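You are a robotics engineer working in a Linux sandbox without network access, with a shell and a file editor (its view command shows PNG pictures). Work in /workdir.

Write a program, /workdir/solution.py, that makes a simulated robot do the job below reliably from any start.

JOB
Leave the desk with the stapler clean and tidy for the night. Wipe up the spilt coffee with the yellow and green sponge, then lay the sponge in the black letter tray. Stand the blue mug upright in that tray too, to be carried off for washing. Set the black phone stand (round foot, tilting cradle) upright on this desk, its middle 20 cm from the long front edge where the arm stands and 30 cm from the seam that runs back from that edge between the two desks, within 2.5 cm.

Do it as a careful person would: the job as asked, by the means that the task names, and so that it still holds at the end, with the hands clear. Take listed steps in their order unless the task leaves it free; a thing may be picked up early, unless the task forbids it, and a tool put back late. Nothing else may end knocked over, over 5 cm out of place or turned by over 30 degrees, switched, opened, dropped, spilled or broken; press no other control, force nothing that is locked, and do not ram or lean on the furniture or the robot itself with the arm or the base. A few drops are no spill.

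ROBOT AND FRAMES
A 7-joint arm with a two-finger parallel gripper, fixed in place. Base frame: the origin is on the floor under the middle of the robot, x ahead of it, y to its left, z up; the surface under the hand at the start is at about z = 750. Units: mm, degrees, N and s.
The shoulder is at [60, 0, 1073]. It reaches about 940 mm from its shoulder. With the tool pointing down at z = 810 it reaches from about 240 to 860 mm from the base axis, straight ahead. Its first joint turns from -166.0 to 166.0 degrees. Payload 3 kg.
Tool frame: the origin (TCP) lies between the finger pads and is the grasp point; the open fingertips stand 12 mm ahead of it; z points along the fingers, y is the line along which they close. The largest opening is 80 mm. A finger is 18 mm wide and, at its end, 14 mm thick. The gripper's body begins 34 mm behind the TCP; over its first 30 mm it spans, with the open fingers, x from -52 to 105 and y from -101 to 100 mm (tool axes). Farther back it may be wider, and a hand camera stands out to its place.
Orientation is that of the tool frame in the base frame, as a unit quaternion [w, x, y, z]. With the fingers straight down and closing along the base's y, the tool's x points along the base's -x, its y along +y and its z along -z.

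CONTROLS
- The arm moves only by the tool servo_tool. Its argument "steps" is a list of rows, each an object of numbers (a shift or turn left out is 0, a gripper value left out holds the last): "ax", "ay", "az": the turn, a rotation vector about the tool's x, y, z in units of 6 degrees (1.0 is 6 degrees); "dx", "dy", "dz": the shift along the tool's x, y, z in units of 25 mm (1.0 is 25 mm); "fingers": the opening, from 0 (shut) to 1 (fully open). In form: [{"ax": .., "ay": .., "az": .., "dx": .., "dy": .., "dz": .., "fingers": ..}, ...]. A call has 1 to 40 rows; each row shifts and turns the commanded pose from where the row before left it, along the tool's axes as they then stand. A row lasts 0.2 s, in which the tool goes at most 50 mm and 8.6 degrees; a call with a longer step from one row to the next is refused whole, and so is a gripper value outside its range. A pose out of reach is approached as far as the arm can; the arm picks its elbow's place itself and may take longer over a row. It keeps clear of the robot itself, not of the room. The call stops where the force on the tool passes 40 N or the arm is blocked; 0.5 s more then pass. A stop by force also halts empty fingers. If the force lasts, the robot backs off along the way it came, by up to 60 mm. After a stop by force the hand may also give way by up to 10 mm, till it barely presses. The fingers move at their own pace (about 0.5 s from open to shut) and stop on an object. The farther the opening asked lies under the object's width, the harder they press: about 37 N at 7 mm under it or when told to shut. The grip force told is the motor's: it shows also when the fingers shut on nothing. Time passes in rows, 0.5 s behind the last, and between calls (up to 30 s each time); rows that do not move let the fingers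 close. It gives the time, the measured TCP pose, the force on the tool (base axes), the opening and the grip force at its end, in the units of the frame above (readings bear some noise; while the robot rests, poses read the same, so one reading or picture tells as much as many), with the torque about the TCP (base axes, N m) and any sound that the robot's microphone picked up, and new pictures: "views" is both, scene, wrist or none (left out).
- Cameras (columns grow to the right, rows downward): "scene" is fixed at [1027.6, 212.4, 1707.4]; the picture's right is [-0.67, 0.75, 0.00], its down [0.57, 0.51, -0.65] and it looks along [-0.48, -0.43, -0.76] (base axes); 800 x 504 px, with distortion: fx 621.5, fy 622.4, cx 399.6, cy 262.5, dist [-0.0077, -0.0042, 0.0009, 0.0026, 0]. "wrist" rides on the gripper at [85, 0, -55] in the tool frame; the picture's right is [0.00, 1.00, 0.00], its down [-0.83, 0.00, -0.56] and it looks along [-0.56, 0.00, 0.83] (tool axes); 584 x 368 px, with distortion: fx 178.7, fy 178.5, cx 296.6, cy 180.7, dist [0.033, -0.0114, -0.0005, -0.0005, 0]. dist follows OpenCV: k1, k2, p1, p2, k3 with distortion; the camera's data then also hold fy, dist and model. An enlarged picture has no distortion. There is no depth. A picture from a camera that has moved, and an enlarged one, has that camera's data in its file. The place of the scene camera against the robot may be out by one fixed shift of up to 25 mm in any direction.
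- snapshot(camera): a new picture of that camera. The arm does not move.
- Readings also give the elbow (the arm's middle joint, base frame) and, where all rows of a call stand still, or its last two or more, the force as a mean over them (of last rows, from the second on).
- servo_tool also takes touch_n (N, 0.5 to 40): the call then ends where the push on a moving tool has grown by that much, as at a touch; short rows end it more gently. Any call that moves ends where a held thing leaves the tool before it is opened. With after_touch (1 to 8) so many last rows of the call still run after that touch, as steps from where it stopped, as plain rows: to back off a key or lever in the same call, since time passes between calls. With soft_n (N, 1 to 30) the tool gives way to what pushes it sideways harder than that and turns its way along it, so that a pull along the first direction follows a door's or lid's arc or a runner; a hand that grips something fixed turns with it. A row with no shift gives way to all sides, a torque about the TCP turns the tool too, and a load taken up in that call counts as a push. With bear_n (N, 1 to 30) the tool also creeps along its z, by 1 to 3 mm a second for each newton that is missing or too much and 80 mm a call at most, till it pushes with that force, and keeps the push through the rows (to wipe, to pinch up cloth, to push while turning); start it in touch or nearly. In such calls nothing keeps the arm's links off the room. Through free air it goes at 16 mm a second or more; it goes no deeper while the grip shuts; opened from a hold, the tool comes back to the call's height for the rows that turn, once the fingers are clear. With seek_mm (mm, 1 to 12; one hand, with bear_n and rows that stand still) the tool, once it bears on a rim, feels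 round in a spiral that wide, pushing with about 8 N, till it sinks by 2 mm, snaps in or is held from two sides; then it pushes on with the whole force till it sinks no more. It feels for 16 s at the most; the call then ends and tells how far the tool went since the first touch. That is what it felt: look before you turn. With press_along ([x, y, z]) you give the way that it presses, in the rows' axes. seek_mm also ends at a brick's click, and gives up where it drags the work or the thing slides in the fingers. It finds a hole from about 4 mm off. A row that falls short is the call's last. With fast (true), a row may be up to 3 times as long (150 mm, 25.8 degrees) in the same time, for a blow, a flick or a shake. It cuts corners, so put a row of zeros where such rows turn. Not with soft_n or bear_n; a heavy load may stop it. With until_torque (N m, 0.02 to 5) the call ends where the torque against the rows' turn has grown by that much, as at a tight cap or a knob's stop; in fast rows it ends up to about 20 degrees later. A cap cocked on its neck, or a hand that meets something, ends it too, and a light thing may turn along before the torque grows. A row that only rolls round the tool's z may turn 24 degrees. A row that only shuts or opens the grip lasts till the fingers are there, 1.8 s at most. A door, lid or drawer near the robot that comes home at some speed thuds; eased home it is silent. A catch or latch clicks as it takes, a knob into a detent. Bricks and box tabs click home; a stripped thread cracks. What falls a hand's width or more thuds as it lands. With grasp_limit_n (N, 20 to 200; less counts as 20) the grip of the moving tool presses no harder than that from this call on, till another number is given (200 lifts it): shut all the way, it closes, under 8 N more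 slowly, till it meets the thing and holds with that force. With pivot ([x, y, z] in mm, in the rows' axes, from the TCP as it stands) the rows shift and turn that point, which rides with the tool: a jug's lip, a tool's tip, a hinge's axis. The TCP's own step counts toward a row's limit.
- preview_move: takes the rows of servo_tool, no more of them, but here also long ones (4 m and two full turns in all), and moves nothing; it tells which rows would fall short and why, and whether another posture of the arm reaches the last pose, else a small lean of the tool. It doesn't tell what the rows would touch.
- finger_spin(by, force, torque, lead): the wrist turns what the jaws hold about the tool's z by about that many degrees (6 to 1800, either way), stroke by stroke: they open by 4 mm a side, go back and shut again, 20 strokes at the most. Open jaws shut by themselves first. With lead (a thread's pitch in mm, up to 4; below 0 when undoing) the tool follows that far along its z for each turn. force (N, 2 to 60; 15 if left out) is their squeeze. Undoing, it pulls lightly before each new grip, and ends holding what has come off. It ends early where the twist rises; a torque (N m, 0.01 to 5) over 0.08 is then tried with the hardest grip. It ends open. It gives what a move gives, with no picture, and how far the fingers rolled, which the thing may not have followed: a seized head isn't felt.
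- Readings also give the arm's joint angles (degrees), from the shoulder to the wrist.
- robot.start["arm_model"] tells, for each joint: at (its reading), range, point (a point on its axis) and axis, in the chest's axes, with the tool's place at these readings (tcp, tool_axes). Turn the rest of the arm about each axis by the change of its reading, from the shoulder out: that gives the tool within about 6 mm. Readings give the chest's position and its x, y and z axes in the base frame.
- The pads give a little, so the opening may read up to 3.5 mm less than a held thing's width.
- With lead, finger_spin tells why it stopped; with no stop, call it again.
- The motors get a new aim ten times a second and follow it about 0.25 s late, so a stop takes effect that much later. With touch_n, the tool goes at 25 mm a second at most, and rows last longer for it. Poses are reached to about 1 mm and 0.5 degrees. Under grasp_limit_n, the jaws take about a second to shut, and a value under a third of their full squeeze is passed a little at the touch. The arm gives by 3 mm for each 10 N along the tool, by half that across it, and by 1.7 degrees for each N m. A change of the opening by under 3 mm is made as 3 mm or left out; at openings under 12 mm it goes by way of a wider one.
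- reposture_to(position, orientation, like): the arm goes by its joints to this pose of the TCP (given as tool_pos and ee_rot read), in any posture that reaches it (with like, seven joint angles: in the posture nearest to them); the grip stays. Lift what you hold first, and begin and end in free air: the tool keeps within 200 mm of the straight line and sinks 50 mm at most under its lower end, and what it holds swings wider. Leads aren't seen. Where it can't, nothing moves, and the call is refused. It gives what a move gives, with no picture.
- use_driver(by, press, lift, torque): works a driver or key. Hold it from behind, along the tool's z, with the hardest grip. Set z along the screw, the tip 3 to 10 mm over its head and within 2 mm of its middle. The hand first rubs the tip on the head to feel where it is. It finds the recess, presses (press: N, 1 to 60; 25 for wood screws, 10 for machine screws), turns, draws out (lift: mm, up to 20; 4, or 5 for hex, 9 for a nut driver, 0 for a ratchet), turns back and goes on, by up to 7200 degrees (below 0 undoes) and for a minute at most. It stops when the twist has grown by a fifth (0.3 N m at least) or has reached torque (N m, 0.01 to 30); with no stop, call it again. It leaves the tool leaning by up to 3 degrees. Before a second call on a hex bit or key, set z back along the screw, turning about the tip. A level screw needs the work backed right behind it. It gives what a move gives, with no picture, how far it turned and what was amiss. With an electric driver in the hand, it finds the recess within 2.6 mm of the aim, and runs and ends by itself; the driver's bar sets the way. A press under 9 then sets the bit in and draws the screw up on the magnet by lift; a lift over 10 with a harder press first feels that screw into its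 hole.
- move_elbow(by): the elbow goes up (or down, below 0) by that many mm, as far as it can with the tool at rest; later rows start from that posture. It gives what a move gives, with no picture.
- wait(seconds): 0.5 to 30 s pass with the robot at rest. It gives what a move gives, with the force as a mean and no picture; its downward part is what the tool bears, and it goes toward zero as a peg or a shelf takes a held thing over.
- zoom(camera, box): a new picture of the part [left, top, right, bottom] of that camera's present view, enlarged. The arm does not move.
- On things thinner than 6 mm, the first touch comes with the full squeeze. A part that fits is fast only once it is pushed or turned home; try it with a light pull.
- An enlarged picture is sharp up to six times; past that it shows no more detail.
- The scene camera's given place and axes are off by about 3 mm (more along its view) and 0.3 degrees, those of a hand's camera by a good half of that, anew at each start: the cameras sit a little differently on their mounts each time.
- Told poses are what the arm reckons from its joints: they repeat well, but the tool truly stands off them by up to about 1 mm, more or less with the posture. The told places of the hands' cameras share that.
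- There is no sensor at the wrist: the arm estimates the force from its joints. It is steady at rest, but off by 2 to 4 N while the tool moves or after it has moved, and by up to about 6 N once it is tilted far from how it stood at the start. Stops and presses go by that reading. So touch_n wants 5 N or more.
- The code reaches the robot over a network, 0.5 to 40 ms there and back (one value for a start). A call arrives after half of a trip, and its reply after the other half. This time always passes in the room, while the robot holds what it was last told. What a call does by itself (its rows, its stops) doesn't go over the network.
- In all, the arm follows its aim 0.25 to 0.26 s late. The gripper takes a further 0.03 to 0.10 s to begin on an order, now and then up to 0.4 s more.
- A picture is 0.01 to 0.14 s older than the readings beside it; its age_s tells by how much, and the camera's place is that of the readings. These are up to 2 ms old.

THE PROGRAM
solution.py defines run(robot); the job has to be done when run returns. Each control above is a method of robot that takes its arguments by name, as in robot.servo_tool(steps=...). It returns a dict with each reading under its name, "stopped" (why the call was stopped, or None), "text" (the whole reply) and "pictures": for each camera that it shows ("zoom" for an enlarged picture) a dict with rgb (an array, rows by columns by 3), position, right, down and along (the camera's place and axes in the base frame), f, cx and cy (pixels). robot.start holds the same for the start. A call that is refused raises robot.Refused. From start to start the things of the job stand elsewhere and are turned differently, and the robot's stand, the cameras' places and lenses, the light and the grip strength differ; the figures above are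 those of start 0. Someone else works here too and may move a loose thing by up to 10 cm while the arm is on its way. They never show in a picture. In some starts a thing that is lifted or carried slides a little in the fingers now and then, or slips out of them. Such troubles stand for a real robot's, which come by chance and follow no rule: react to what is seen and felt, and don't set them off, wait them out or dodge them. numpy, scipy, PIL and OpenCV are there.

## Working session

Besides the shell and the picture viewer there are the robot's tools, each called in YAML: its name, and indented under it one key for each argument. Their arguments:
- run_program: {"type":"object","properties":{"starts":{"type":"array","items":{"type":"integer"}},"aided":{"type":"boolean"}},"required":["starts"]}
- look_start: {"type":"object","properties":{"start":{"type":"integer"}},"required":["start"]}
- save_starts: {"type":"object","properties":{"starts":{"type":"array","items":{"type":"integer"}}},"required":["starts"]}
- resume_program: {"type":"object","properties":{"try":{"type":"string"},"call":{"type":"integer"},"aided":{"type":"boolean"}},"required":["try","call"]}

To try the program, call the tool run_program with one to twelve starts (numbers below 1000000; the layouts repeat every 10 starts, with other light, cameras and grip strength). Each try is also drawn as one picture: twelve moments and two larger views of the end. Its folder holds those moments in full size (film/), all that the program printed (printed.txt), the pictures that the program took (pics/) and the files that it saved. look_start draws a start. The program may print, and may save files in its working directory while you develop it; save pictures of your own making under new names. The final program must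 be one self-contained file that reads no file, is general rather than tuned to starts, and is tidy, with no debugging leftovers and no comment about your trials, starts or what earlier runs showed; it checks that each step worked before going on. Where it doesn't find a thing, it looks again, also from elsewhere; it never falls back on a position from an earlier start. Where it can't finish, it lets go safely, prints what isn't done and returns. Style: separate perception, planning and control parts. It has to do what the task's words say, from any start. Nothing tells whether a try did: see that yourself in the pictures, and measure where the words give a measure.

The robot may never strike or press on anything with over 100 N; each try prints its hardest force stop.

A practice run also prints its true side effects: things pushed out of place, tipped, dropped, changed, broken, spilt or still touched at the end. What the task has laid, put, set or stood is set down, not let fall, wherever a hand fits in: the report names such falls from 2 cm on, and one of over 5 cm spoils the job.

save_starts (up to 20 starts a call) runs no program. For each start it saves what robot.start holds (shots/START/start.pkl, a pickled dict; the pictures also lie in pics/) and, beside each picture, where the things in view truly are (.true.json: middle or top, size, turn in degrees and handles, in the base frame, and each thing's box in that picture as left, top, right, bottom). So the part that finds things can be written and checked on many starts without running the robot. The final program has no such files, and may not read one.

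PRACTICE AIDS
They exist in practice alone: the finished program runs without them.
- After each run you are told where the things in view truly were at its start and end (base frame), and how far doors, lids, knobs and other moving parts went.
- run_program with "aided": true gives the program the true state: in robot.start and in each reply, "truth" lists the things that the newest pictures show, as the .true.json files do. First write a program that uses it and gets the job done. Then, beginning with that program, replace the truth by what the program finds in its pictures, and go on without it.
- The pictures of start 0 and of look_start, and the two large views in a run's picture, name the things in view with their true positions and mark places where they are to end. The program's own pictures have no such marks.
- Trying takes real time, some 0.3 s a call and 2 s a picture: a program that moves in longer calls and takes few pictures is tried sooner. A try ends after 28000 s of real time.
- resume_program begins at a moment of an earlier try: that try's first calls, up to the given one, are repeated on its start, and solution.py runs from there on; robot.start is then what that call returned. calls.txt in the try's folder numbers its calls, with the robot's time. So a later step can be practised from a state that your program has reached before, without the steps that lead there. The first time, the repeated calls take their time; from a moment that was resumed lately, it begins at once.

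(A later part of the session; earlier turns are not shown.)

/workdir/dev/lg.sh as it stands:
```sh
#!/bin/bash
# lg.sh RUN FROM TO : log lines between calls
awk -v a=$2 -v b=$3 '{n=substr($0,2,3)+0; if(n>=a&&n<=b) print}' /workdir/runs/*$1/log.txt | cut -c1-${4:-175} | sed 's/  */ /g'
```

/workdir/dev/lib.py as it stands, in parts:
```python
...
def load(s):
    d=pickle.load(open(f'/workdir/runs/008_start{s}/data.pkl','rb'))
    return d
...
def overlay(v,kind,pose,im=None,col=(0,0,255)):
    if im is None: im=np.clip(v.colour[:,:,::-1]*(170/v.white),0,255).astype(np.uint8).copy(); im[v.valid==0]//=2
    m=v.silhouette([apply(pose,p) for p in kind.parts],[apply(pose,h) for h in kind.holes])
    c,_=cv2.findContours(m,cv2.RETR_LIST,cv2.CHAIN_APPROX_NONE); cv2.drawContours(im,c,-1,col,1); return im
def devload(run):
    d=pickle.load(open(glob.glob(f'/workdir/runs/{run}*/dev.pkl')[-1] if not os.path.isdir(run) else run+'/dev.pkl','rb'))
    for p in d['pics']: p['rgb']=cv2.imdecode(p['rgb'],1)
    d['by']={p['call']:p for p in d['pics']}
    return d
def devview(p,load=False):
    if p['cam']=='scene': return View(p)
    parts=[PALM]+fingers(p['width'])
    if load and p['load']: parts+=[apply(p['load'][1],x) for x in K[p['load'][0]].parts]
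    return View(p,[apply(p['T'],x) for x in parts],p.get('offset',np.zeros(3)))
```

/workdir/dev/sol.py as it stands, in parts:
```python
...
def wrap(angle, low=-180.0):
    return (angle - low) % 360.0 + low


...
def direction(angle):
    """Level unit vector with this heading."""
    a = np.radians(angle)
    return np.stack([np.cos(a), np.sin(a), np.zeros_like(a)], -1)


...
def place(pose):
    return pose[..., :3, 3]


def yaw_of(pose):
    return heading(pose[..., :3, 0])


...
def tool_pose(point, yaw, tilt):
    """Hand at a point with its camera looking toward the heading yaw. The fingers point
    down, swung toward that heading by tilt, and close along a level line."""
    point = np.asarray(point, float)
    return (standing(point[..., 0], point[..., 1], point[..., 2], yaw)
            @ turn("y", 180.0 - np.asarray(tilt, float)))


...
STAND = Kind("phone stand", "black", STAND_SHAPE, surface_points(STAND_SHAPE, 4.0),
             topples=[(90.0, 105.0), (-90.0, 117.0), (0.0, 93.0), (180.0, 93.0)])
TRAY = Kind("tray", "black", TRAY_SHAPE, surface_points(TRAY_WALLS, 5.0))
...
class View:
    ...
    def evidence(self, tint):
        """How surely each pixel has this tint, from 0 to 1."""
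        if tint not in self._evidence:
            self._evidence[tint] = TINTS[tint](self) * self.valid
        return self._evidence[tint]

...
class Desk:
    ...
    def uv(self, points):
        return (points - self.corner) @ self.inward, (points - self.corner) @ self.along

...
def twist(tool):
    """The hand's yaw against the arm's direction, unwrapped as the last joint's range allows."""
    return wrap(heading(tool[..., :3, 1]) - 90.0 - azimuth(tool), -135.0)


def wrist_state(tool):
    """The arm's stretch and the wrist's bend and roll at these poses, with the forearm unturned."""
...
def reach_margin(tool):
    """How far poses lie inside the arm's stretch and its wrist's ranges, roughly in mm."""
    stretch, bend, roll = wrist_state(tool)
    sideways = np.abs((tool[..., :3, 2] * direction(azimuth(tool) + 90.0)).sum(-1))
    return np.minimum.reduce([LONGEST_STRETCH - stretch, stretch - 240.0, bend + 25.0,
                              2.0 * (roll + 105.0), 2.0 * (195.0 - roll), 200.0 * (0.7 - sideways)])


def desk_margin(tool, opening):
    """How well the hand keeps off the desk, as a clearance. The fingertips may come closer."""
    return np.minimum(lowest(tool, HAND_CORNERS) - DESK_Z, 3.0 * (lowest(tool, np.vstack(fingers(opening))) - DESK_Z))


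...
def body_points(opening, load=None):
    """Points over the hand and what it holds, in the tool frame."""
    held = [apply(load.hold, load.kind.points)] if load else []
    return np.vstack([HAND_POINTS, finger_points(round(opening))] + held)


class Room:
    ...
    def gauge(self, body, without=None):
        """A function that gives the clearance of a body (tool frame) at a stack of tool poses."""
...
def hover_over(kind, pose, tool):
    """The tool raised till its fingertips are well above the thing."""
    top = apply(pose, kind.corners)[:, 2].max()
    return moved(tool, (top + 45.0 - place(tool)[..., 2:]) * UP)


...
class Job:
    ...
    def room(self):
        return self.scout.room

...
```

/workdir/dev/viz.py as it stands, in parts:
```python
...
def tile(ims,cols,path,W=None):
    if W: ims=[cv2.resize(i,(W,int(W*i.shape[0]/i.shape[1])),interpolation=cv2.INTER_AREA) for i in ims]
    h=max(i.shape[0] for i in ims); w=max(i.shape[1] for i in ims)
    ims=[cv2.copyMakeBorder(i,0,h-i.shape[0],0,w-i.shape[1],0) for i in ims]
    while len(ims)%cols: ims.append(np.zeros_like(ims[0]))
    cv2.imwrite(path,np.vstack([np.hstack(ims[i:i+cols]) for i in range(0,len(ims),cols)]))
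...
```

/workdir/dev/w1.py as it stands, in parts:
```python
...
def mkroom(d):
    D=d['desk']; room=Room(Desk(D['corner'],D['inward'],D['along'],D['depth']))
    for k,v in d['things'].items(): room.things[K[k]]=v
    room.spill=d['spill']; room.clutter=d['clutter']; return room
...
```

run_program:
  starts: [130,131,132,133,134,135,138,139]
  aided: true

```text
start 130: the program ran to its end; ended at 246 s after 148 calls; force stops 0; side effects: mug tipped; mug was dropped, not set down; mug was let fall 11 cm into its place; picture: runs/022_start130/film.png
truly, at the start (base frame, mm): sponge middle [383.0, -403.0, 766.0]; letter tray top [501.0, -749.0, 754.0], turned 90.0 degrees; mug middle [758.0, -439.0, 797.0], turned -64.0 degrees; phone stand middle [861.0, -157.0, 760.0], turned -178.0 degrees; front right desk top [590.0, -400.0, 750.0], turned -90.0 degrees; front right office chair backrest middle [125.0, -403.0, 623.0], turned to -0.0 degrees (shut 0.0, open 2.0)
truly, at the end (base frame, mm): sponge middle [501.0, -732.0, 770.0]; letter tray top [501.0, -754.0, 754.0], turned 91.0 degrees; mug middle [424.0, -823.0, 785.0], turned -131.0 degrees; phone stand middle [861.0, -157.0, 760.0], turned -178.0 degrees; front right desk top [590.0, -400.0, 750.0], turned -90.0 degrees
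truly, parts that move: front right office chair backrest turns from 0 (shut) to 2 (open) degrees: -0 at the start, -0 to -0 on the way, -0 at the end; clamp jaw slides from 0 (shut) to 32 (open) mm: -0 at the start, -0 to -0 on the way, -0 at the end; stapler arm turns from 0 (shut) to 7 (open) degrees: 0 at the start, 0 to 0 on the way, 0 at the end; phone stand cradle turns from 0 (shut) to 50 (open) degrees: 0 at the start, 0 to 0 on the way, 0 at the end; staple magazine turns from 0 (shut) to 6 (open) degrees: -0 at the start, -0 to -0 on the way, -0 at the end; ball head camera plate turns from 0 (shut) to 120 (open) degrees: -0 at the start, -0 to -0 on the way, -0 at the end; ball head thumb screw turns from 0 (shut) to 180 (open) degrees: 0 at the start, 0 to 0 on the way, 0 at the end; front right office chair seat turns from 0 (shut) to 12 (open) degrees: -0 at the start, -0 to -0 on the way, -0 at the end
Setback in trying to put the sponge in the tray: stopped in row 13: the held thing left the tool; the commanded pose is now the measured one.
Setback in trying to put the mug in the tray: the mug has slipped out of the fingers.
Setback in trying to put the mug in the tray: there is no way to take the mug.
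Setback in trying to put the mug in the tray: there is no way to take the mug.
Setback in trying to put the mug in the tray: there is no way to take the mug.
Setback in trying to put the mug in the tray: there is no way to take the mug.
Setback in trying to put the mug in the tray: there is no way to take the mug.
Not done: put the mug in the tray.

start 131: the program ran to its end; ended at 206 s after 128 calls; force stops 0; side effects: mug was dropped, not set down; mug was let fall 7 cm into its place; picture: runs/022_start131/film.png
truly, at the start (base frame, mm): sponge middle [307.0, 377.0, 766.0]; letter tray top [782.0, 436.0, 754.0], turned 105.0 degrees; mug middle [473.0, 735.0, 797.0], turned -83.0 degrees; phone stand middle [259.0, 863.0, 760.0], turned 117.0 degrees; front right desk top [450.0, 590.0, 750.0], turned 0.0 degrees
truly, at the end (base frame, mm): sponge middle [752.0, 450.0, 770.0]; letter tray top [783.0, 434.0, 754.0], turned 105.0 degrees; mug middle [795.0, 378.0, 801.0], turned -134.0 degrees; phone stand middle [259.0, 863.0, 760.0], turned 117.0 degrees; front right desk top [450.0, 590.0, 750.0], turned 0.0 degrees
truly, parts that move: stapler arm turns from 0 (shut) to 7 (open) degrees: 0 at the start, 0 to 0 on the way, 0 at the end; clamp jaw slides from 0 (shut) to 32 (open) mm: -0 at the start, -0 to -0 on the way, -0 at the end; phone stand cradle turns from 0 (shut) to 50 (open) degrees: 0 at the start, 0 to 0 on the way, 0 at the end; staple magazine turns from 0 (shut) to 6 (open) degrees: -0 at the start, -0 to -0 on the way, -0 at the end; ball head camera plate turns from 0 (shut) to 120 (open) degrees: -0 at the start, -0 to -0 on the way, -0 at the end; ball head thumb screw turns from 0 (shut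) to 180 (open) degrees: 0 at the start, 0 to 0 on the way, 0 at the end; front right office chair backrest turns from 0 (shut) to 2 (open) degrees: -0 at the start, -0 to -0 on the way, -0 at the end; front right office chair seat turns from 0 (shut) to 12 (open) degrees: -0 at the start, -0 to -0 on the way, -0 at the end
Setback in trying to put the mug in the tray: the mug has slipped out of the fingers.
The desk is clean and tidy.

start 132: the program ran to its end; ended at 251 s after 153 calls; force stops 0; side effects: mug tipped; picture: runs/022_start132/film.png
truly, at the start (base frame, mm): sponge middle [363.0, -295.0, 766.0]; letter tray top [368.0, -584.0, 754.0], turned 172.0 degrees; mug middle [716.0, -421.0, 797.0], turned 165.0 degrees; phone stand middle [809.0, -201.0, 760.0], turned -14.0 degrees; front right desk top [540.0, -400.0, 750.0], turned -90.0 degrees; letter tray middle [368.0, -584.0, 782.0], turned 172.0 degrees
truly, at the end (base frame, mm): sponge middle [379.0, -493.0, 770.0]; letter tray top [368.0, -584.0, 754.0], turned 172.0 degrees; mug middle [557.0, -525.0, 781.0], turned 125.0 degrees; phone stand middle [809.0, -201.0, 760.0], turned -14.0 degrees; front right desk top [540.0, -400.0, 750.0], turned -90.0 degrees
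truly, parts that move: stapler arm turns from 0 (shut) to 7 (open) degrees: 0 at the start, 0 to 0 on the way, 0 at the end; staple magazine turns from 0 (shut) to 6 (open) degrees: -0 at the start, -0 to -0 on the way, -0 at the end; clamp jaw slides from 0 (shut) to 32 (open) mm: -0 at the start, -0 to -0 on the way, -0 at the end; phone stand cradle turns from 0 (shut) to 50 (open) degrees: 0 at the start, 0 to 0 on the way, 0 at the end; ball head camera plate turns from 0 (shut) to 120 (open) degrees: -0 at the start, -0 to -0 on the way, -0 at the end; ball head thumb screw turns from 0 (shut) to 180 (open) degrees: 0 at the start, 0 to 0 on the way, 0 at the end; front right office chair backrest turns from 0 (shut) to 2 (open) degrees: -0 at the start, -0 to -0 on the way, -0 at the end; front right office chair seat turns from 0 (shut) to 12 (open) degrees: -0 at the start, -0 to -0 on the way, -0 at the end
Setback in trying to put the sponge in the tray: the tray may have been moved.
Setback in trying to put the mug in the tray: the mug has slipped out of the fingers.
Setback in trying to put the mug in the tray: the mug has slipped out of the fingers.
Setback in trying to put the mug in the tray: there is no way to take the mug.
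Setback in trying to put the mug in the tray: there is no way to take the mug.
Setback in trying to put the mug in the tray: there is no way to take the mug.
Setback in trying to put the mug in the tray: there is no way to take the mug.
Not done: put the mug in the tray.

start 133: the program ran to its end; ended at 185 s after 133 calls; force stops 0; side effects: sponge was laid on the spill, not wiped over it; picture: runs/022_start133/film.png
truly, at the start (base frame, mm): sponge middle [452.0, 367.0, 766.0]; letter tray top [713.0, 505.0, 754.0], turned -162.0 degrees; mug middle [402.0, 788.0, 797.0], turned -145.0 degrees; phone stand middle [250.0, 818.0, 760.0], turned -57.0 degrees; front right desk top [450.0, 540.0, 750.0], turned 0.0 degrees; letter tray middle [713.0, 505.0, 782.0], turned -162.0 degrees
truly, at the end (base frame, mm): sponge middle [689.0, 445.0, 770.0]; letter tray top [716.0, 499.0, 754.0], turned -161.0 degrees; mug middle [645.0, 566.0, 801.0], turned 153.0 degrees; phone stand middle [250.0, 818.0, 760.0], turned -57.0 degrees; front right desk top [450.0, 540.0, 750.0], turned 0.0 degrees
truly, parts that move: clamp jaw slides from 0 (shut) to 32 (open) mm: -0 at the start, -0 to -0 on the way, -0 at the end; phone stand cradle turns from 0 (shut) to 50 (open) degrees: 0 at the start, 0 to 0 on the way, 0 at the end; stapler arm turns from 0 (shut) to 7 (open) degrees: 0 at the start, 0 to 0 on the way, 0 at the end; staple magazine turns from 0 (shut) to 6 (open) degrees: -0 at the start, -0 to -0 on the way, -0 at the end; ball head camera plate turns from 0 (shut) to 120 (open) degrees: -0 at the start, -0 to -0 on the way, -0 at the end; ball head thumb screw turns from 0 (shut) to 180 (open) degrees: 0 at the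 start, 0 to 0 on the way, 0 at the end; front right office chair backrest turns from 0 (shut) to 2 (open) degrees: -0 at the start, -0 to -0 on the way, -0 at the end; front right office chair seat turns from 0 (shut) to 12 (open) degrees: -0 at the start, -0 to -0 on the way, -0 at the end
Setback in trying to put the mug in the tray: the mug may have been moved.
Setback in trying to put the mug in the tray: the mug has slipped out of the fingers.
The desk is clean and tidy.

start 134: the program ran to its end; ended at 202 s after 124 calls; force stops 0; side effects: none; picture: runs/022_start134/film.png
truly, at the start (base frame, mm): sponge middle [353.0, -289.0, 766.0]; letter tray top [504.0, -770.0, 754.0], turned 85.0 degrees; mug middle [553.0, -523.0, 797.0], turned 36.0 degrees; phone stand middle [764.0, -214.0, 760.0], turned -155.0 degrees; front right desk top [490.0, -450.0, 750.0], turned -90.0 degrees; front right office chair backrest middle [25.0, -453.0, 623.0], turned to -0.0 degrees (shut 0.0, open 2.0)
truly, at the end (base frame, mm): sponge middle [489.0, -746.0, 770.0]; letter tray top [504.0, -770.0, 754.0], turned 85.0 degrees; mug middle [409.0, -724.0, 801.0], turned 52.0 degrees; phone stand middle [764.0, -214.0, 760.0], turned -155.0 degrees; front right desk top [490.0, -450.0, 750.0], turned -90.0 degrees
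truly, parts that move: front right office chair backrest turns from 0 (shut) to 2 (open) degrees: -0 at the start, -0 to -0 on the way, -0 at the end; stapler arm turns from 0 (shut) to 7 (open) degrees: 0 at the start, 0 to 0 on the way, 0 at the end; staple magazine turns from 0 (shut) to 6 (open) degrees: -0 at the start, -0 to -0 on the way, -0 at the end; phone stand cradle turns from 0 (shut) to 50 (open) degrees: 0 at the start, 0 to 0 on the way, 0 at the end; clamp jaw slides from 0 (shut) to 32 (open) mm: -0 at the start, -0 to -0 on the way, -0 at the end; ball head camera plate turns from 0 (shut) to 120 (open) degrees: -0 at the start, -0 to -0 on the way, -0 at the end; ball head thumb screw turns from 0 (shut) to 180 (open) degrees: 0 at the start, 0 to 0 on the way, 0 at the end; front right office chair seat turns from 0 (shut) to 12 (open) degrees: -0 at the start, -0 to -0 on the way, -0 at the end
Setback in trying to put the mug in the tray: the mug has slipped out of the fingers.
The desk is clean and tidy.

start 135: the program ran to its end; ended at 229 s after 144 calls; force stops 0; side effects: mug was dropped, not set down; mug was let fall 6 cm into its place; picture: runs/022_start135/film.png
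truly, at the start (base frame, mm): sponge middle [479.0, 297.0, 766.0]; letter tray top [827.0, 420.0, 754.0], turned 35.0 degrees; mug middle [483.0, 725.0, 797.0], turned -54.0 degrees; phone stand middle [321.0, 828.0, 760.0], turned 180.0 degrees; front right desk top [550.0, 540.0, 750.0], turned 0.0 degrees
truly, at the end (base frame, mm): sponge middle [808.0, 408.0, 770.0]; letter tray top [826.0, 418.0, 754.0], turned 35.0 degrees; mug middle [856.0, 310.0, 801.0], turned -129.0 degrees; phone stand middle [321.0, 828.0, 760.0], turned 180.0 degrees; front right desk top [550.0, 540.0, 750.0], turned 0.0 degrees
truly, parts that move: front right office chair backrest turns from 0 (shut) to 2 (open) degrees: -0 at the start, -0 to -0 on the way, -0 at the end; stapler arm turns from 0 (shut) to 7 (open) degrees: 0 at the start, 0 to 0 on the way, 0 at the end; phone stand cradle turns from 0 (shut) to 50 (open) degrees: 0 at the start, 0 to 0 on the way, 0 at the end; staple magazine turns from 0 (shut) to 6 (open) degrees: -0 at the start, -0 to -0 on the way, -0 at the end; clamp jaw slides from 0 (shut) to 32 (open) mm: -0 at the start, -0 to -0 on the way, -0 at the end; ball head camera plate turns from 0 (shut) to 120 (open) degrees: -0 at the start, -0 to -0 on the way, -0 at the end; ball head thumb screw turns from 0 (shut) to 180 (open) degrees: 0 at the start, 0 to 0 on the way, 0 at the end; front right office chair seat turns from 0 (shut) to 12 (open) degrees: -0 at the start, -0 to -0 on the way, -0 at the end
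Setback in trying to put the mug in the tray: the mug has slipped out of the fingers.
The desk is clean and tidy.

start 138: the program ran to its end; ended at 177 s after 124 calls; force stops 0; side effects: mug was dropped, not set down; mug was let fall 7 cm into its place; picture: runs/022_start138/film.png
truly, at the start (base frame, mm): sponge middle [286.0, -315.0, 766.0]; letter tray top [385.0, -646.0, 754.0], turned -130.0 degrees; mug middle [715.0, -403.0, 797.0], turned 35.0 degrees; phone stand middle [768.0, -239.0, 760.0], turned 53.0 degrees; front right desk top [490.0, -450.0, 750.0], turned -90.0 degrees; stapler arm middle [686.0, -176.0, 792.0], turned to 0.0 degrees (shut 0.0, open 7.0); staple magazine middle [686.0, -173.0, 771.0], turned to -0.0 degrees (shut 0.0, open 6.0); stapler middle [686.0, -174.0, 763.0], turned -80.0 degrees; camera ball head middle [743.0, -139.0, 767.0], turned -90.0 degrees; ball head thumb screw middle [746.0, -110.0, 768.0], turned to 0.0 degrees (shut 0.0, open 180.0); ball head camera plate middle [767.0, -158.0, 767.0], turned to -0.0 degrees (shut 0.0, open 120.0); phone stand cradle middle [763.0, -238.0, 787.0], turned to 0.0 degrees (shut 0.0, open 50.0)
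truly, at the end (base frame, mm): sponge middle [324.0, -578.0, 770.0]; letter tray top [385.0, -646.0, 754.0], turned -130.0 degrees; mug middle [469.0, -655.0, 801.0], turned 6.0 degrees; phone stand middle [768.0, -239.0, 760.0], turned 53.0 degrees; front right desk top [490.0, -450.0, 750.0], turned -90.0 degrees
truly, parts that move: stapler arm turns from 0 (shut) to 7 (open) degrees: 0 at the start, 0 to 0 on the way, 0 at the end; staple magazine turns from 0 (shut) to 6 (open) degrees: -0 at the start, -0 to -0 on the way, -0 at the end; ball head thumb screw turns from 0 (shut) to 180 (open) degrees: 0 at the start, 0 to 0 on the way, 0 at the end; ball head camera plate turns from 0 (shut) to 120 (open) degrees: -0 at the start, -0 to -0 on the way, -0 at the end; phone stand cradle turns from 0 (shut) to 50 (open) degrees: 0 at the start, 0 to 0 on the way, 0 at the end; clamp jaw slides from 0 (shut) to 32 (open) mm: -0 at the start, -0 to -0 on the way, -0 at the end; front right office chair backrest turns from 0 (shut) to 2 (open) degrees: -0 at the start, -0 to -0 on the way, -0 at the end; front right office chair seat turns from 0 (shut) to 12 (open) degrees: -0 at the start, -0 to -0 on the way, -0 at the end
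Setback in trying to put the mug in the tray: the mug has slipped out of the fingers.
Setback in trying to put the mug in the tray: the tray may have been moved.
The desk is clean and tidy.

start 139: the program ran to its end; ended at 201 s after 122 calls; force stops 0; side effects: none; picture: runs/022_start139/film.png
truly, at the start (base frame, mm): sponge middle [269.0, -418.0, 766.0]; letter tray top [464.0, -814.0, 754.0], turned -48.0 degrees; mug middle [578.0, -495.0, 797.0], turned 0.0 degrees; phone stand middle [753.0, -241.0, 760.0], turned -81.0 degrees; front right desk top [490.0, -450.0, 750.0], turned -90.0 degrees; stapler arm middle [686.0, -176.0, 792.0], turned to 0.0 degrees (shut 0.0, open 7.0); staple magazine middle [686.0, -173.0, 771.0], turned to -0.0 degrees (shut 0.0, open 6.0); stapler middle [686.0, -174.0, 763.0], turned -81.0 degrees; camera ball head middle [743.0, -139.0, 767.0], turned -90.0 degrees; phone stand cradle middle [758.0, -238.0, 787.0], turned to 0.0 degrees (shut 0.0, open 50.0)
truly, at the end (base frame, mm): sponge middle [467.0, -749.0, 770.0]; letter tray top [464.0, -814.0, 754.0], turned -48.0 degrees; mug middle [386.0, -813.0, 801.0], turned -121.0 degrees; phone stand middle [753.0, -241.0, 760.0], turned -81.0 degrees; front right desk top [490.0, -450.0, 750.0], turned -90.0 degrees
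truly, parts that move: stapler arm turns from 0 (shut) to 7 (open) degrees: 0 at the start, 0 to 0 on the way, 0 at the end; staple magazine turns from 0 (shut) to 6 (open) degrees: -0 at the start, -0 to -0 on the way, -0 at the end; phone stand cradle turns from 0 (shut) to 50 (open) degrees: 0 at the start, 0 to 0 on the way, 0 at the end; front right office chair backrest turns from 0 (shut) to 2 (open) degrees: -0 at the start, -0 to -0 on the way, -0 at the end; clamp jaw slides from 0 (shut) to 32 (open) mm: -0 at the start, -0 to -0 on the way, -0 at the end; ball head camera plate turns from 0 (shut) to 120 (open) degrees: -0 at the start, -0 to -0 on the way, -0 at the end; ball head thumb screw turns from 0 (shut) to 180 (open) degrees: 0 at the start, 0 to 0 on the way, 0 at the end; front right office chair seat turns from 0 (shut) to 12 (open) degrees: -0 at the start, -0 to -0 on the way, -0 at the end
Setback in trying to put the mug in the tray: the mug has slipped out of the fingers.
The desk is clean and tidy.
```

```bash
cd /workdir/runs; for r in 022_*; do echo == $r; grep -B8 -A0 "INJECT" $r/log.txt | grep TRUTH | tail -1 | sed 's/  */ /g'; awk '/INJECT/{f=1} f' $r/log.txt | grep -E "INJECT|SETBACK|SLID|plan_transfer|fit_fallen|TRUTH|LET_GO|route" | cut -c1-130 | sed 's/  */ /g' | head -16; done
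```

```text
== 022_start130
[107 181.5] TRUTH mug [424, -823, 785, -131, 89]
[107 181.5] INJECT tip x 50 35 36
[108 182.7] !! SETBACK the mug has slipped out of the fingers
[108 182.7] LET_GO
[115 189.8] fit_fallen mug (472.7 -840.4 801.0 y-128 l96) m0.92 s1.00 g0.07 3.3s
[119 197.1] fit_fallen mug (473.4 -841.6 801.0 y-128 l96) m0.92 s1.00 g0.06 3.5s
[119 197.1] plan_transfer mug NONE 0.0s
[119 197.1] !! SETBACK there is no way to take the mug
[125 206.3] fit_fallen mug (473.2 -840.5 801.6 y-127 l96) m0.92 s1.00 g0.06 3.6s
[125 206.3] plan_transfer mug NONE 0.0s
[125 206.3] !! SETBACK there is no way to take the mug
[131 215.9] fit_fallen mug (473.3 -841.7 801.0 y-128 l96) m0.92 s1.00 g0.06 3.4s
[131 215.9] plan_transfer mug NONE 0.0s
[131 215.9] !! SETBACK there is no way to take the mug
[137 225.3] fit_fallen mug (473.4 -840.9 801.4 y-128 l96) m0.92 s1.00 g0.06 3.5s
[137 225.3] plan_transfer mug NONE 0.0s
[137 225.3] !! SETBACK there is no way to take the mug
== 022_start131
[ 85 141.7] TRUTH letter tray [783, 434, 783, 105, 0]
[ 86 144.4] INJECT tip x 50 38 39
[ 87 145.6] !! SETBACK the mug has slipped out of the fingers
[ 87 145.6] LET_GO
[ 94 153.6] fit_fallen mug (855.1 375.4 754.0 y-138 l0) m0.93 s0.96 g0.00 3.8s
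[ 94 153.6] plan_transfer mug op36 width6 (831.0 402.3 835.0 tw14 t32) clear 21 desk 75 reach 18 final True 0.3s
[101 167.7] TRUTH mug [843, 365, 802, -136, 1]
[103 169.5] route n11 len112 low [12, 12, 46, 86] 0.6s
[109 181.8] LET_GO
[110 182.7] SLID [ 39.8 -33.7 36.5] 0
[111 184.0] TRUTH mug [795, 378, 801, -134, 0]
== 022_start132
[ 98 155.4] TRUTH mug [646, -453, 781, 106, 89]
[ 98 155.4] INJECT tip y -50 7 29
[ 99 156.6] !! SETBACK the mug has slipped out of the fingers
[ 99 156.6] LET_GO
[106 165.7] fit_fallen mug (693.8 -453.8 788.0 y107 l90) m0.95 s1.00 g0.00 3.7s
[106 165.7] plan_transfer mug op80 width75 (616.9 -477.6 797.0 tw-122 t-48) clear 16 desk 37 reach 14 final True 0.6s
[116 187.5] route n30 len346 low [24, 24, 24, 24, 64, 74, 94, 94, 84, 86] 0.9s
[121 196.0] SLID [ -4.9 -29.7 117.2] 89
[122 197.2] !! SETBACK the mug has slipped out of the fingers
[122 197.2] LET_GO
[124 199.1] TRUTH mug [557, -525, 781, 125, 89]
[130 207.7] fit_fallen mug (602.6 -512.2 788.0 y125 l90) m0.95 s0.98 g0.00 3.4s
[130 207.7] plan_transfer mug NONE 0.0s
[130 207.7] !! SETBACK there is no way to take the mug
[136 218.8] fit_fallen mug (602.2 -511.9 788.0 y125 l90) m0.95 s0.97 g0.00 3.5s
[136 218.8] plan_transfer mug NONE 0.0s
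[136 218.8] !! SETBACK there is no way to take the mug
== 022_start133
[ 91 125.2] TRUTH letter tray [715, 500, 783, -161, 0]
[ 92 126.1] INJECT slip 24 33 low 44
[ 93 127.3] !! SETBACK the mug has slipped out of the fingers
[ 93 127.3] LET_GO
[ 95 129.2] TRUTH mug [605, 690, 797, -179, 0]
[101 135.7] fit_fallen mug (623.5 690.6 750.0 y180 l0) m0.86 s1.00 g0.00 3.4s
[101 135.7] plan_transfer mug op36 width6 (632.6 655.8 831.0 tw-34 t32) clear 16 desk 71 reach 5 final True 0.3s
[107 148.1] TRUTH mug [606, 691, 798, 179, 0]
[109 149.5] route n15 len191 low [22, 22, 22, 26, 86] 0.8s
[110 153.3] SLID [34.6 40.8 27. ] 2
[111 153.3] route n6 len5 low [80, 86] 0.0s
[114 160.9] LET_GO
[116 163.3] TRUTH mug [645, 566, 801, 153, 0]
== 022_start134
[ 78 128.5] TRUTH mug [447, -492, 797, 30, 0]
[ 78 128.5] INJECT tip x 50 4 29
[ 79 129.7] !! SETBACK the mug has slipped out of the fingers
[ 79 129.7] LET_GO
[ 86 137.1] fit_fallen mug (431.2 -499.7 750.0 y30 l0) m0.84 s1.00 g0.00 3.0s
[ 90 144.4] fit_fallen mug (431.2 -499.3 750.0 y29 l0) m0.88 s1.00 g0.00 3.4s
[ 90 144.4] plan_transfer mug op36 width6 (431.8 -463.3 823.0 tw50 t0) clear 40 desk 107 reach 58 final True 0.9s
[ 98 160.8] route n22 len303 low [24, 24, 54, 94, 94, 94, 66, 86] 0.7s
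[ 99 165.8] SLID [-14.7 -27.8 41.9] 1
[100 165.8] route n6 len8 low [79, 86] 0.0s
[105 175.3] LET_GO
[106 176.3] SLID [ -9.5 -26.5 43.9] 0
[107 177.6] TRUTH mug [409, -724, 801, 52, 0]
== 022_start135
[102 166.0] TRUTH mug [877, 300, 801, -154, 0]
[102 166.0] INJECT tip x 50 43 44
[103 167.2] !! SETBACK the mug has slipped out of the fingers
[103 167.2] LET_GO
[111 175.9] fit_fallen mug (892.7 307.6 754.0 y-154 l0) m0.94 s1.00 g0.00 3.3s
[111 175.9] plan_transfer mug op36 width6 (877.2 340.1 835.0 tw3 t32) clear 15 desk 75 reach 5 final True 0.2s
[117 189.9] TRUTH mug [879, 301, 802, -152, 0]
[119 191.3] route n11 len80 low [28, 28, 46, 86] 0.3s
[123 201.2] LET_GO
[125 203.6] TRUTH mug [856, 310, 801, -129, 0]
== 022_start138
[ 74 103.3] INJECT slip 27 28 low 86
[ 75 104.5] !! SETBACK the mug has slipped out of the fingers
[ 75 104.5] LET_GO
[ 77 107.7] TRUTH mug [467, -650, 801, 9, 0]
[ 82 111.2] fit_fallen mug (448.5 -651.5 754.0 y8 l0) m0.85 s1.00 g0.00 3.4s
[ 82 111.2] plan_transfer mug op36 width6 (412.9 -656.6 827.0 tw-20 t0) clear 40 desk 111 reach 55 final True 0.6s
[ 87 123.3] !! SETBACK the tray may have been moved
[ 94 131.0] fit_fallen mug (448.6 -651.5 754.0 y8 l0) m0.86 s1.00 g0.01 3.4s
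[ 94 131.0] plan_transfer mug op36 width6 (413.0 -656.4 827.0 tw-21 t0) clear 40 desk 111 reach 56 final True 0.6s
[102 144.9] route n9 len61 low [27, 27, 86] 0.4s
[105 153.5] LET_GO
[107 156.1] TRUTH mug [469, -655, 801, 6, 0]
== 022_start139
[ 79 126.7] INJECT slip 19 34 low 34
[ 80 128.0] !! SETBACK the mug has slipped out of the fingers
[ 80 128.0] LET_GO
[ 82 129.8] TRUTH mug [365, -635, 797, -60, 0]
[ 89 139.1] fit_fallen mug (357.1 -618.7 750.0 y-61 l0) m0.82 s1.00 g0.01 4.0s
[ 89 139.1] plan_transfer mug op36 width6 (339.5 -587.3 829.2 tw94 t25) clear 40 desk 82 reach 56 final True 5.0s
[ 95 160.2] TRUTH mug [367, -634, 798, -58, 1]
[ 97 161.6] route n20 len247 low [24, 54, 94, 94, 94, 94, 86] 1.0s
[103 176.0] LET_GO
[105 178.5] TRUTH mug [386, -813, 801, -121, 0]
```

```bash
cd /workdir/dev; grep -n "SETBACK" ../runs/022_start130/log.txt | head -2; ./lg.sh 022_start130 40 62 150; echo; grep -B12 -m1 "SETBACK" ../runs/022_start132/log.txt | cut -c1-150 | sed 's/  */ /g'; echo;  grep -B8 "SETBACK the tray" ../runs/022_start138/log.txt | cut -c1-150 | sed 's/  */ /g'
```

```text
50:[ 42  66.9] !! SETBACK stopped in row 13: the held thing left the tool; the commanded pose is now the measured one
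144:[108 182.7] !! SETBACK the mug has slipped out of the fingers
[ 40 61.2] servo 4 [384, -403] 798.0 F [-1, 1, -1] w 27.1 12.6 q [-73, 34, 27, 118, -38, 57, -17] 
[ 41 61.2] SET_DOWN
[ 41 61.2] route n30 len423 low [23, 23, 23, 23, 53, 93, 93, 93, 93, 86] 2.5s
[ 42 66.9] servo 26 [435, -546] 848.9 F [-1, 0, -1] w 28.3 12.1 q [-74, 40, 27, 100, -54, 54, -61] stopped in row 13: the held thing left the too
[ 42 66.9] !! SETBACK stopped in row 13: the held thing left the tool; the commanded pose is now the measured one
[ 42 66.9] FREE_HAND
[ 43 67.6] servo 1 [434, -546] 858.7 F [-1, -1, -2] w 26.6 13.0 q [-74, 39, 27, 100, -53, 54, -62] 
[ 43 67.6] SET_DOWN
[ 43 67.6] route n17 len189 low [84, 64, 25, 25, 25, 25] 0.6s
[ 44 69.2] REPOSTURE [-68, 37, 19, 101, -48, 51, -64] [-70, 37, 22, 101, -50, 52, -63] 
[ 45 70.4] REPOSTURE [-55, 35, 4, 102, -38, 46, -69] [-55, 35, 4, 102, -38, 46, -69] 
[ 46 71.6] REPOSTURE [-41, 35, -11, 103, -27, 43, -75] [-41, 36, -11, 103, -26, 43, -76] 
[ 47 72.7] REPOSTURE [-29, 38, -25, 104, -14, 40, -83] [-30, 38, -24, 104, -15, 40, -82] 
[ 48 74.4] servo 6 [416, -498] 800.0 F [0, 0, -1] w 26.6 13.2 q [-26, 38, -25, 113, -17, 32, -76] 
[ 49 76.0] servo 5 [394, -436] 799.6 F [-2, 0, -2] w 26.6 13.4 q [-20, 32, -28, 125, -20, 29, -68] 
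[ 50 77.1] servo 3 [379, -400] 800.0 F [-2, 0, 0] w 26.6 13.3 q [-16, 28, -30, 132, -22, 28, -63] 
[ 52 79.9] servo 13 {'touch_n': 5.0} [380, -399] 775.2 F [-1, 1, 2] w 26.7 13.4 q [-17, 32, -29, 131, -22, 25, -63] stopped in row 11: TOUCH; the 
[ 52 79.9] LET_GO
[ 53 81.0] servo 1 [379, -399] 774.5 F [-2, 1, -1] w 79.6 0.1 q [-17, 32, -29, 131, -22, 25, -62] 
[ 54 82.5] servo 5 [379, -399] 828.0 F [0, 0, -2] w 79.6 0.0 q [-15, 24, -31, 133, -24, 31, -64] 
[ 54 82.5] TRUTH sponge [379, -400, 766, 0, 0]
[ 55 84.3] servo 6 [379, -399] 889.2 F [-2, 1, -1] w 79.6 0.3 q [-14, 14, -33, 133, -26, 39, -65] 
[ 55 84.3] PICK_UP sponge
[ 55 84.3] LOCATE tray
[ 56 89.8] servo 25 [437, -647] 1138.7 F [0, 1, -1] w 79.6 0.1 q [-42, 44, -36, 49, 24, 90, -8] 
[ 57 89.8] fit_resting tray (499.7 -753.8 750.0 y90 l0) m0.92 s1.00 g0.27 0.3s
[ 57 89.8] LOCATE sponge
[ 58 92.8] servo 10 [400, -426] 972.4 F [-1, 1, 0] w 79.6 0.0 q [-16, 20, -38, 110, 11, 73, -9] 
[ 59 92.8] fit_resting sponge (379.2 -399.2 750.0 y40 l0) m0.98 s1.00 g0.24 0.1s
[ 59 92.8] plan_transfer sponge op80 width28 (379.2 -399.2 774.4 tw91 t-24) clear 40 desk 29 reach 48 final True 2.8s
[ 60 96.5] servo 1 [400, -426] 972.1 F [0, 0, 0] w 79.6 0.1 q [-16, 20, -38, 110, 11, 73, -9] 
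[ 61 98.4] servo 7 [393, -417] 926.4 F [-1, 1, -1] w 79.6 0.1 q [-16, 21, -34, 115, 3, 65, -30] 
[ 62 101.0] servo 10 [384, -406] 860.2 F [-2, 1, 0] w 79.6 0.0 q [-14, 22, -33, 127, -12, 44, -55] 

[ 39 61.2] servo 19 {'touch_n': 7.0} [362, -295] 772.7 F [0, -2, 1] w 79.9 0.1 q [-53, 20, 6, 150, -11, 11, -121] 
[ 40 61.2] fit_near tray (367.3 -583.3 750.0 y172 l0) m0.00 s0.00 g0.00 d0.0 0.0s
[ 40 61.2] fit_near sponge (363.2 -296.8 750.0 y84 l0) m0.86 s0.95 g0.02 d2.2 0.0s
[ 41 62.8] servo 1 [362, -295] 773.5 F [-1, -2, 1] w 27.6 13.7 q [-53, 20, 6, 150, -11, 11, -121] 
[ 41 62.8] plan_lift [0. 0. 2.] 0.0s
[ 42 64.2] servo 4 [362, -295] 797.7 F [-1, -1, -3] w 27.6 13.5 q [-55, 15, 9, 151, -9, 14, -122] 
[ 43 64.2] SET_DOWN
[ 43 64.2] route n19 len240 low [26, 26, 26, 36, 36, 66, 86] 1.1s
[ 44 67.0] servo 5 [367, -351] 797.0 F [-1, 1, 0] w 27.6 12.9 q [-59, 20, 8, 143, -8, 18, -127] 
[ 45 68.7] servo 6 [375, -438] 807.8 F [-1, 0, 0] w 27.6 13.3 q [-62, 25, 7, 129, -7, 26, -131] 
[ 46 70.2] servo 4 [380, -494] 858.5 F [-1, -1, -2] w 27.6 13.3 q [-65, 25, 8, 119, -6, 36, -135] 
[ 47 70.2] fit_near tray (368.3 -586.3 750.0 y172 l0) m0.41 s0.82 g0.00 d3.2 0.0s
[ 47 70.2] !! SETBACK the tray may have been moved

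[ 84 118.0] servo 7 [413, -656] 893.3 F [3, 0, 1] w 36.1 0.0 q [-48, 48, -19, 75, 16, 60, 12] 
[ 85 118.0] fit_near tray (386.4 -642.7 750.0 y-131 l0) m0.78 s0.76 g0.01 d3.0 0.0s
[ 85 118.0] fit_near sponge (324.7 -577.5 754.0 y78 l0) m0.98 s0.91 g0.03 d2.0 0.0s
[ 85 118.0] fit_near mug (449.0 -651.5 754.0 y8 l0) m0.86 s1.00 g0.00 d0.5 0.0s
[ 86 123.3] servo 23 {'touch_n': 7.0} [413, -656] 826.3 F [-1, 2, 0] w 36.1 0.0 q [-49, 54, -18, 74, 18, 54, 12] 
[ 87 123.3] fit_near tray (384.6 -642.3 750.0 y-131 l0) m0.28 s0.71 g0.00 d1.3 0.0s
[ 87 123.3] fit_near sponge (325.2 -577.0 754.0 y79 l0) m0.98 s0.94 g0.04 d2.0 0.0s
[ 87 123.3] fit_near mug (448.5 -652.2 754.0 y8 l0) m0.91 s0.90 g0.01 d0.8 0.0s
[ 87 123.3] !! SETBACK the tray may have been moved
```

```bash
cd /workdir/dev; cat > w5.py <<'EOF'
from w1 import *
ims=[]
for run,c in (('022_start132',47),('022_start138',87)):
    d=devload(run); room=mkroom(d)
    print([(p['call'],int(devview(p).white),int(devview(p).black)) for p in d['pics'] if p['cam']!='scene'][::2])
    v=devview(d['by'][c],True); ims+=[d['by'][c]['rgb'][:,:,::-1].copy(), overlay(v,TRAY,room.things[TRAY],cv2.cvtColor((v.evidence('black')*255).astype(np.uint8),cv2.COLOR_GRAY2BGR))]
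    print(v.white,v.black)
viz.tile(ims,2,'t.png',W=584)
EOF
python w5.py
```

```text
[(5, 172, 11), (9, 131, 9), (13, 136, 8), (17, 131, 11), (21, 122, 5), (25, 132, 4), (29, 133, 4), (33, 132, 8), (40, 106, 6), (47, 61, 2), (58, 133, 6), (64, 125, 11), (69, 123, 14), (78, 117, 5), (82, 115, 4), (86, 114, 8), (91, 122, 3), (102, 121, 5), (106, 123, 13), (113, 127, 8), (126, 128, 6), (130, 114, 10), (134, 119, 5), (138, 124, 5), (142, 120, 14), (146, 121, 6), (150, 127, 6)]
59.935417175293 3.0
[(5, 161, 9), (9, 143, 12), (13, 152, 10), (17, 140, 8), (21, 145, 12), (25, 137, 6), (29, 132, 7), (33, 148, 10), (39, 119, 10), (47, 115, 6), (57, 143, 6), (61, 147, 9), (66, 112, 4), (71, 98, 8), (80, 127, 7), (85, 100, 3), (90, 148, 9), (94, 126, 9), (99, 50, 4), (104, 108, 4), (111, 130, 7), (115, 143, 8), (119, 141, 7), (123, 134, 11)]
54.59609298706056 5.0474052734375
```

View /workdir/dev/t.png

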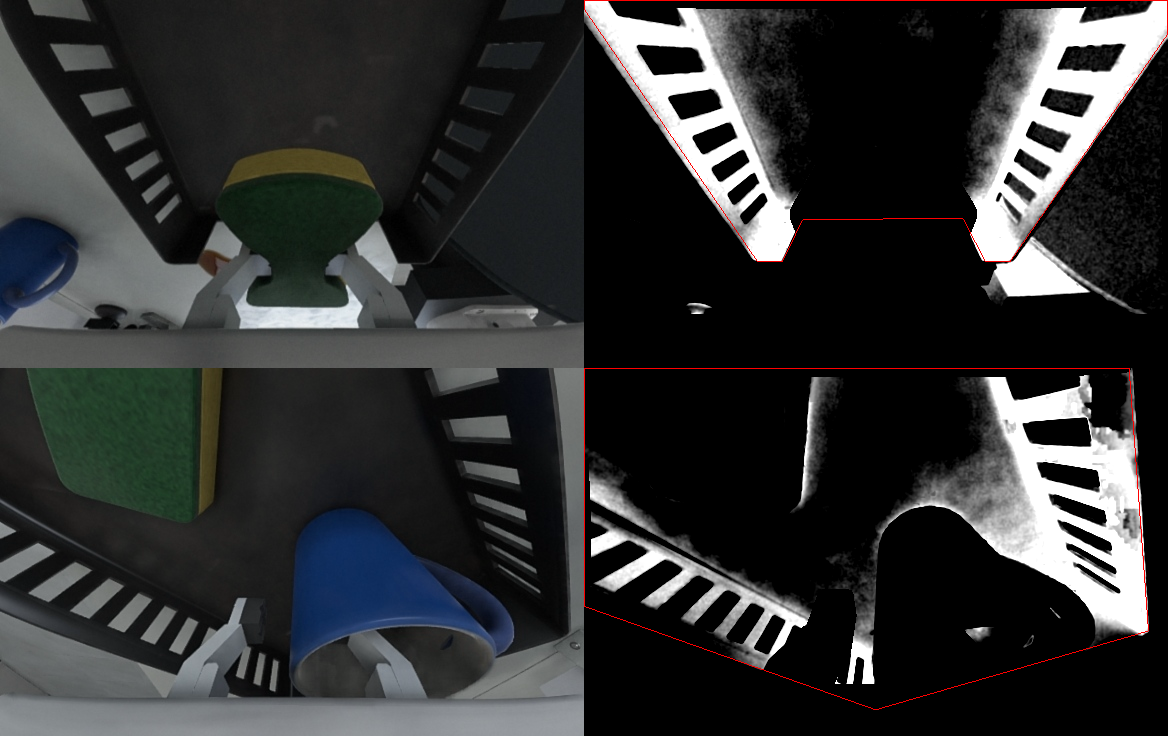

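```bash
cd /workdir/dev; grep -n "fit_standing phone\|TRUTH\|SETBACK" ../runs/018_start116/log.txt | cut -c1-150 | head -30; cat > w6.py <<'EOF'
from w1 import *
import sol
d=devload('018_start116'); room=mkroom(d)
pose=room.things[STAND]; print(place(pose),yaw_of(pose),room.desk.uv(place(pose)),len(room.clutter))
c=room.clutter; t=cKDTree(c); 
res=[]
for yaw in range(0,360,4):
  for tilt in (-66,-60,-55,-50,-45,-40,-30,40,45,50):
    for z in (53,57,61):
      for short in (0,6):
        skew=abs(wrap(2.*yaw)/2.)
        if 56<skew<68: continue
        op=36+12*(skew//16) if skew<=56 else 74
        T=pose@tool_pose(np.array([0,8.,z])-np.sign(tilt)*short*direction(yaw),yaw,tilt)
        r=min(reach_margin(T),reach_margin(hover_over(STAND,pose,T)))
        if r>0: res.append((float(room.gauge(body_points(op),STAND)(T)),float(desk_margin(T,op)),float(r),float(twist(T)),tilt,z,short,skew))
res.sort(key=lambda x:-min(x[0],x[1]))
for r in res[:12]: print(np.round(r))
EOF
python w6.py
```

```text
24:[ 25  33.5]   fit_standing phone stand (594.4 843.5 750.0 y103 l0) m0.67 s1.00 g0.08 3.3s
29:[ 33  45.4]   fit_standing phone stand (209.1 866.8 750.0 y16 l0) m0.91 s1.00 g0.06 3.3s
51:[ 47  77.2]       TRUTH sponge [202, 611, 795, 0, 0]
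54:[ 49  80.6]       TRUTH sponge [272, 585, 794, 0, 0]
56:[ 50  82.3]       TRUTH sponge [354, 554, 794, 0, 0]
58:[ 51  83.7]       TRUTH sponge [410, 533, 795, 0, 0]
61:[ 53  87.0]       TRUTH sponge [411, 532, 767, 0, 0]
63:[ 54  95.5]       TRUTH sponge [349, 629, 766, 0, 0]
65:[ 55 100.6]       TRUTH sponge [361, 522, 767, 0, 0]
67:[ 56 101.3]       TRUTH sponge [362, 520, 774, 0, 0]
69:[ 57 103.1]       TRUTH sponge [362, 521, 767, 0, 0]
71:[ 58 111.6]       TRUTH sponge [367, 632, 766, 0, 0]
73:[ 59 116.7]       TRUTH sponge [409, 534, 767, 0, 0]
75:[ 60 118.2]       TRUTH sponge [411, 533, 774, 0, 0]
77:[ 61 119.9]       TRUTH sponge [411, 532, 767, 0, 0]
79:[ 62 128.4]       TRUTH sponge [350, 629, 766, 0, 0]
81:[ 63 133.5]       TRUTH sponge [361, 522, 767, 0, 0]
83:[ 64 134.2]       TRUTH sponge [362, 520, 774, 0, 0]
85:[ 65 135.8]       TRUTH sponge [362, 520, 767, 0, 0]
87:[ 66 144.3]       TRUTH sponge [367, 634, 767, 0, 0]
89:[ 67 149.4]       TRUTH sponge [410, 535, 767, 0, 0]
91:[ 68 150.1]       TRUTH sponge [410, 533, 775, 0, 0]
94:[ 69 152.4]       TRUTH sponge [406, 565, 804, 0, 0]
96:[ 70 153.9]       TRUTH sponge [400, 606, 841, 0, 0]
98:[ 71 155.1]       TRUTH sponge [396, 631, 865, 0, 0]
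102:[ 73 160.9]       TRUTH sponge [706, 482, 849, 0, 0]
105:[ 75 167.6]       TRUTH sponge [707, 483, 771, 0, 0]
131:[ 93 195.8]       TRUTH mug [391, 786, 798, 68, 1]
134:[ 94 197.6]       TRUTH mug [391, 785, 828, 68, 2]
138:[ 96 203.3]       TRUTH mug [639, 523, 884, 40, 1]
[227.86 885.52 750.  ] 14.6875 (np.float64(585.2837102709468), np.float64(379.1369414673687)) 20787
```

```bash
cd /workdir/dev; cat > w7.py <<'EOF'
from w1 import *
for tw,sg in ((0,1),(180,-1)):
  for tilt in (30,40,45,50,55,60,70):
    out=[]
    for r in (870,880,890,900,910,920):
        T=tool_pose((60+r,0,809.),tw,sg*tilt); s,b,ro=wrist_state(T); out.append('%4.0f/%3.0f'%(714-s,b+25))
    print(tw,tilt,out,'desk %.0f'%desk_margin(T,74))
import pickle
print(pickle.load(open('/workdir/shots/0/start.pkl','rb'))['arm_model']['range'])
EOF
python w7.py; ./lg.sh 018_start116 118 135 150 | grep -v fit_near
```

```text
0 30 ['  12/ 51', '   2/ 55', '  -8/ 63', ' -18/ 63', ' -28/ 63', ' -37/ 63'] desk 53
0 40 ['  25/ 34', '  15/ 37', '   6/ 41', '  -4/ 47', ' -14/ 50', ' -24/ 50'] desk 34
0 45 ['  29/ 27', '  19/ 29', '   9/ 33', '  -0/ 37', ' -10/ 44', ' -20/ 44'] desk 26
0 50 ['  30/ 20', '  20/ 22', '  11/ 26', '   1/ 30', '  -9/ 37', ' -18/ 37'] desk 17
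0 55 ['  29/ 13', '  19/ 16', '  10/ 19', '   0/ 24', '  -9/ 30', ' -19/ 31'] desk 8
0 60 ['  25/  8', '  16/ 10', '   6/ 14', '  -3/ 19', ' -12/ 24', ' -22/ 24'] desk -1
0 70 ['  12/ -2', '   3/  2', '  -6/ 10', ' -16/ 11', ' -25/ 11', ' -34/ 11'] desk -20
180 30 ['  12/ 51', '   2/ 55', '  -8/ 63', ' -18/ 63', ' -28/ 63', ' -37/ 63'] desk 70
180 40 ['  25/ 34', '  15/ 37', '   6/ 41', '  -4/ 47', ' -14/ 50', ' -24/ 50'] desk 59
180 45 ['  29/ 27', '  19/ 29', '   9/ 33', '  -0/ 37', ' -10/ 44', ' -20/ 44'] desk 53
180 50 ['  30/ 20', '  20/ 22', '  11/ 26', '   1/ 30', '  -9/ 37', ' -18/ 37'] desk 47
180 55 ['  29/ 13', '  19/ 16', '  10/ 19', '   0/ 24', '  -9/ 30', ' -19/ 31'] desk 41
180 60 ['  25/  8', '  16/ 10', '   6/ 14', '  -3/ 19', ' -12/ 24', ' -22/ 24'] desk 35
180 70 ['  12/ -2', '   3/  2', '  -6/ 10', ' -16/ 11', ' -25/ 11', ' -34/ 11'] desk 25
[[-164.0, 164.0], [-99.0, 99.0], [-164.0, 164.0], [6.0, 174.0], [-164.0, 164.0], [-33.0, 179.0], [-209.0, 119.0]]
[118 247.5] servo 23 {'touch_n': 7.0} [410, 385] 823.0 F [0, 2, 0] w 36.1 0.0 q [33, 22, 14, 133, -12, 26, -120] 
[120 248.5] servo 1 [410, 386] 823.4 F [1, 3, 1] w 5.7 31.0 q [32, 22, 14, 133, -12, 26, -120] 
[120 248.5] TRUTH mug [422, 436, 798, 56, 1]
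[120 248.5] plan_lift [0. 0. 2.] 0.0s
[121 250.1] servo 5 [410, 385] 854.9 F [0, 0, -4] w 5.7 30.9 q [31, 17, 16, 133, -9, 31, -122] 
[121 250.1] TRUTH mug [421, 435, 815, 58, 2]
[122 250.1] fit_held mug (409.1 420.9 772.0 y56 l3) m0.88 s0.93 g0.35 dx0.3 dz9.9 rot-2.6 0.1s
[122 250.1] SET_DOWN
[123 254.6] servo 17 [615, 478] 921.9 F [0, 0, -4] w 5.7 31.5 q [32, 41, 12, 81, -12, 57, -116] 
[123 254.6] TRUTH mug [639, 525, 883, 45, 2]
[124 254.6] fit_held mug (627.6 513.0 839.0 y43 l1) m0.89 s0.93 g0.01 dx0.3 dz0.3 rot0.4 0.0s
[125 261.1] servo 32 {'touch_n': 5.0} [614, 479] 841.5 F [0, 0, -3] w 5.7 31.4 q [34, 48, 9, 81, -12, 50, -116] stopped in row 29: TOUCH; the comma
[125 261.1] TRUTH mug [638, 525, 802, 45, 2]
[125 261.1] LET_GO
[126 262.0] servo 1 [613, 479] 841.7 F [0, 1, 0] w 35.9 0.1 q [34, 48, 9, 82, -12, 50, -116] 
[126 262.0] TRUTH mug [639, 523, 801, 44, 0]
[127 263.5] servo 5 [613, 479] 894.1 F [-1, 2, -1] w 35.9 0.1 q [33, 43, 10, 81, -11, 55, -116] 
[127 263.5] IS_IN_TRAY mug
[127 263.5] LOCATE tray
[128 270.1] servo 30 [650, 427] 1135.8 F [1, 0, -1] w 35.9 0.1 q [40, 36, -7, 58, 4, 86, -2] 
[129 270.1] fit_standing tray (737.3 490.2 750.0 y103 l0) m0.93 s0.75 g0.28 0.4s
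[129 270.1] LOCATE mug
[130 272.1] servo 5 [657, 435] 1010.4 F [1, 1, -1] w 35.9 0.1 q [41, 43, -8, 64, 5, 78, -8] 
[132 273.8] servo 6 [550, 553] 1008.5 F [0, 0, -1] w 35.9 0.0 q [51, 42, -5, 65, 3, 77, 5] 
[133 273.8] fit_standing mug (626.5 512.5 754.0 y44 l0) m0.83 s1.00 g0.10 1.4s
[133 273.8] PICK_UP phone stand
[133 273.8] LOCATE phone stand
[134 278.5] servo 13 [254, 774] 1008.4 F [-1, -1, 0] w 35.9 0.2 q [73, 48, 5, 57, -4, 68, -3] 
```

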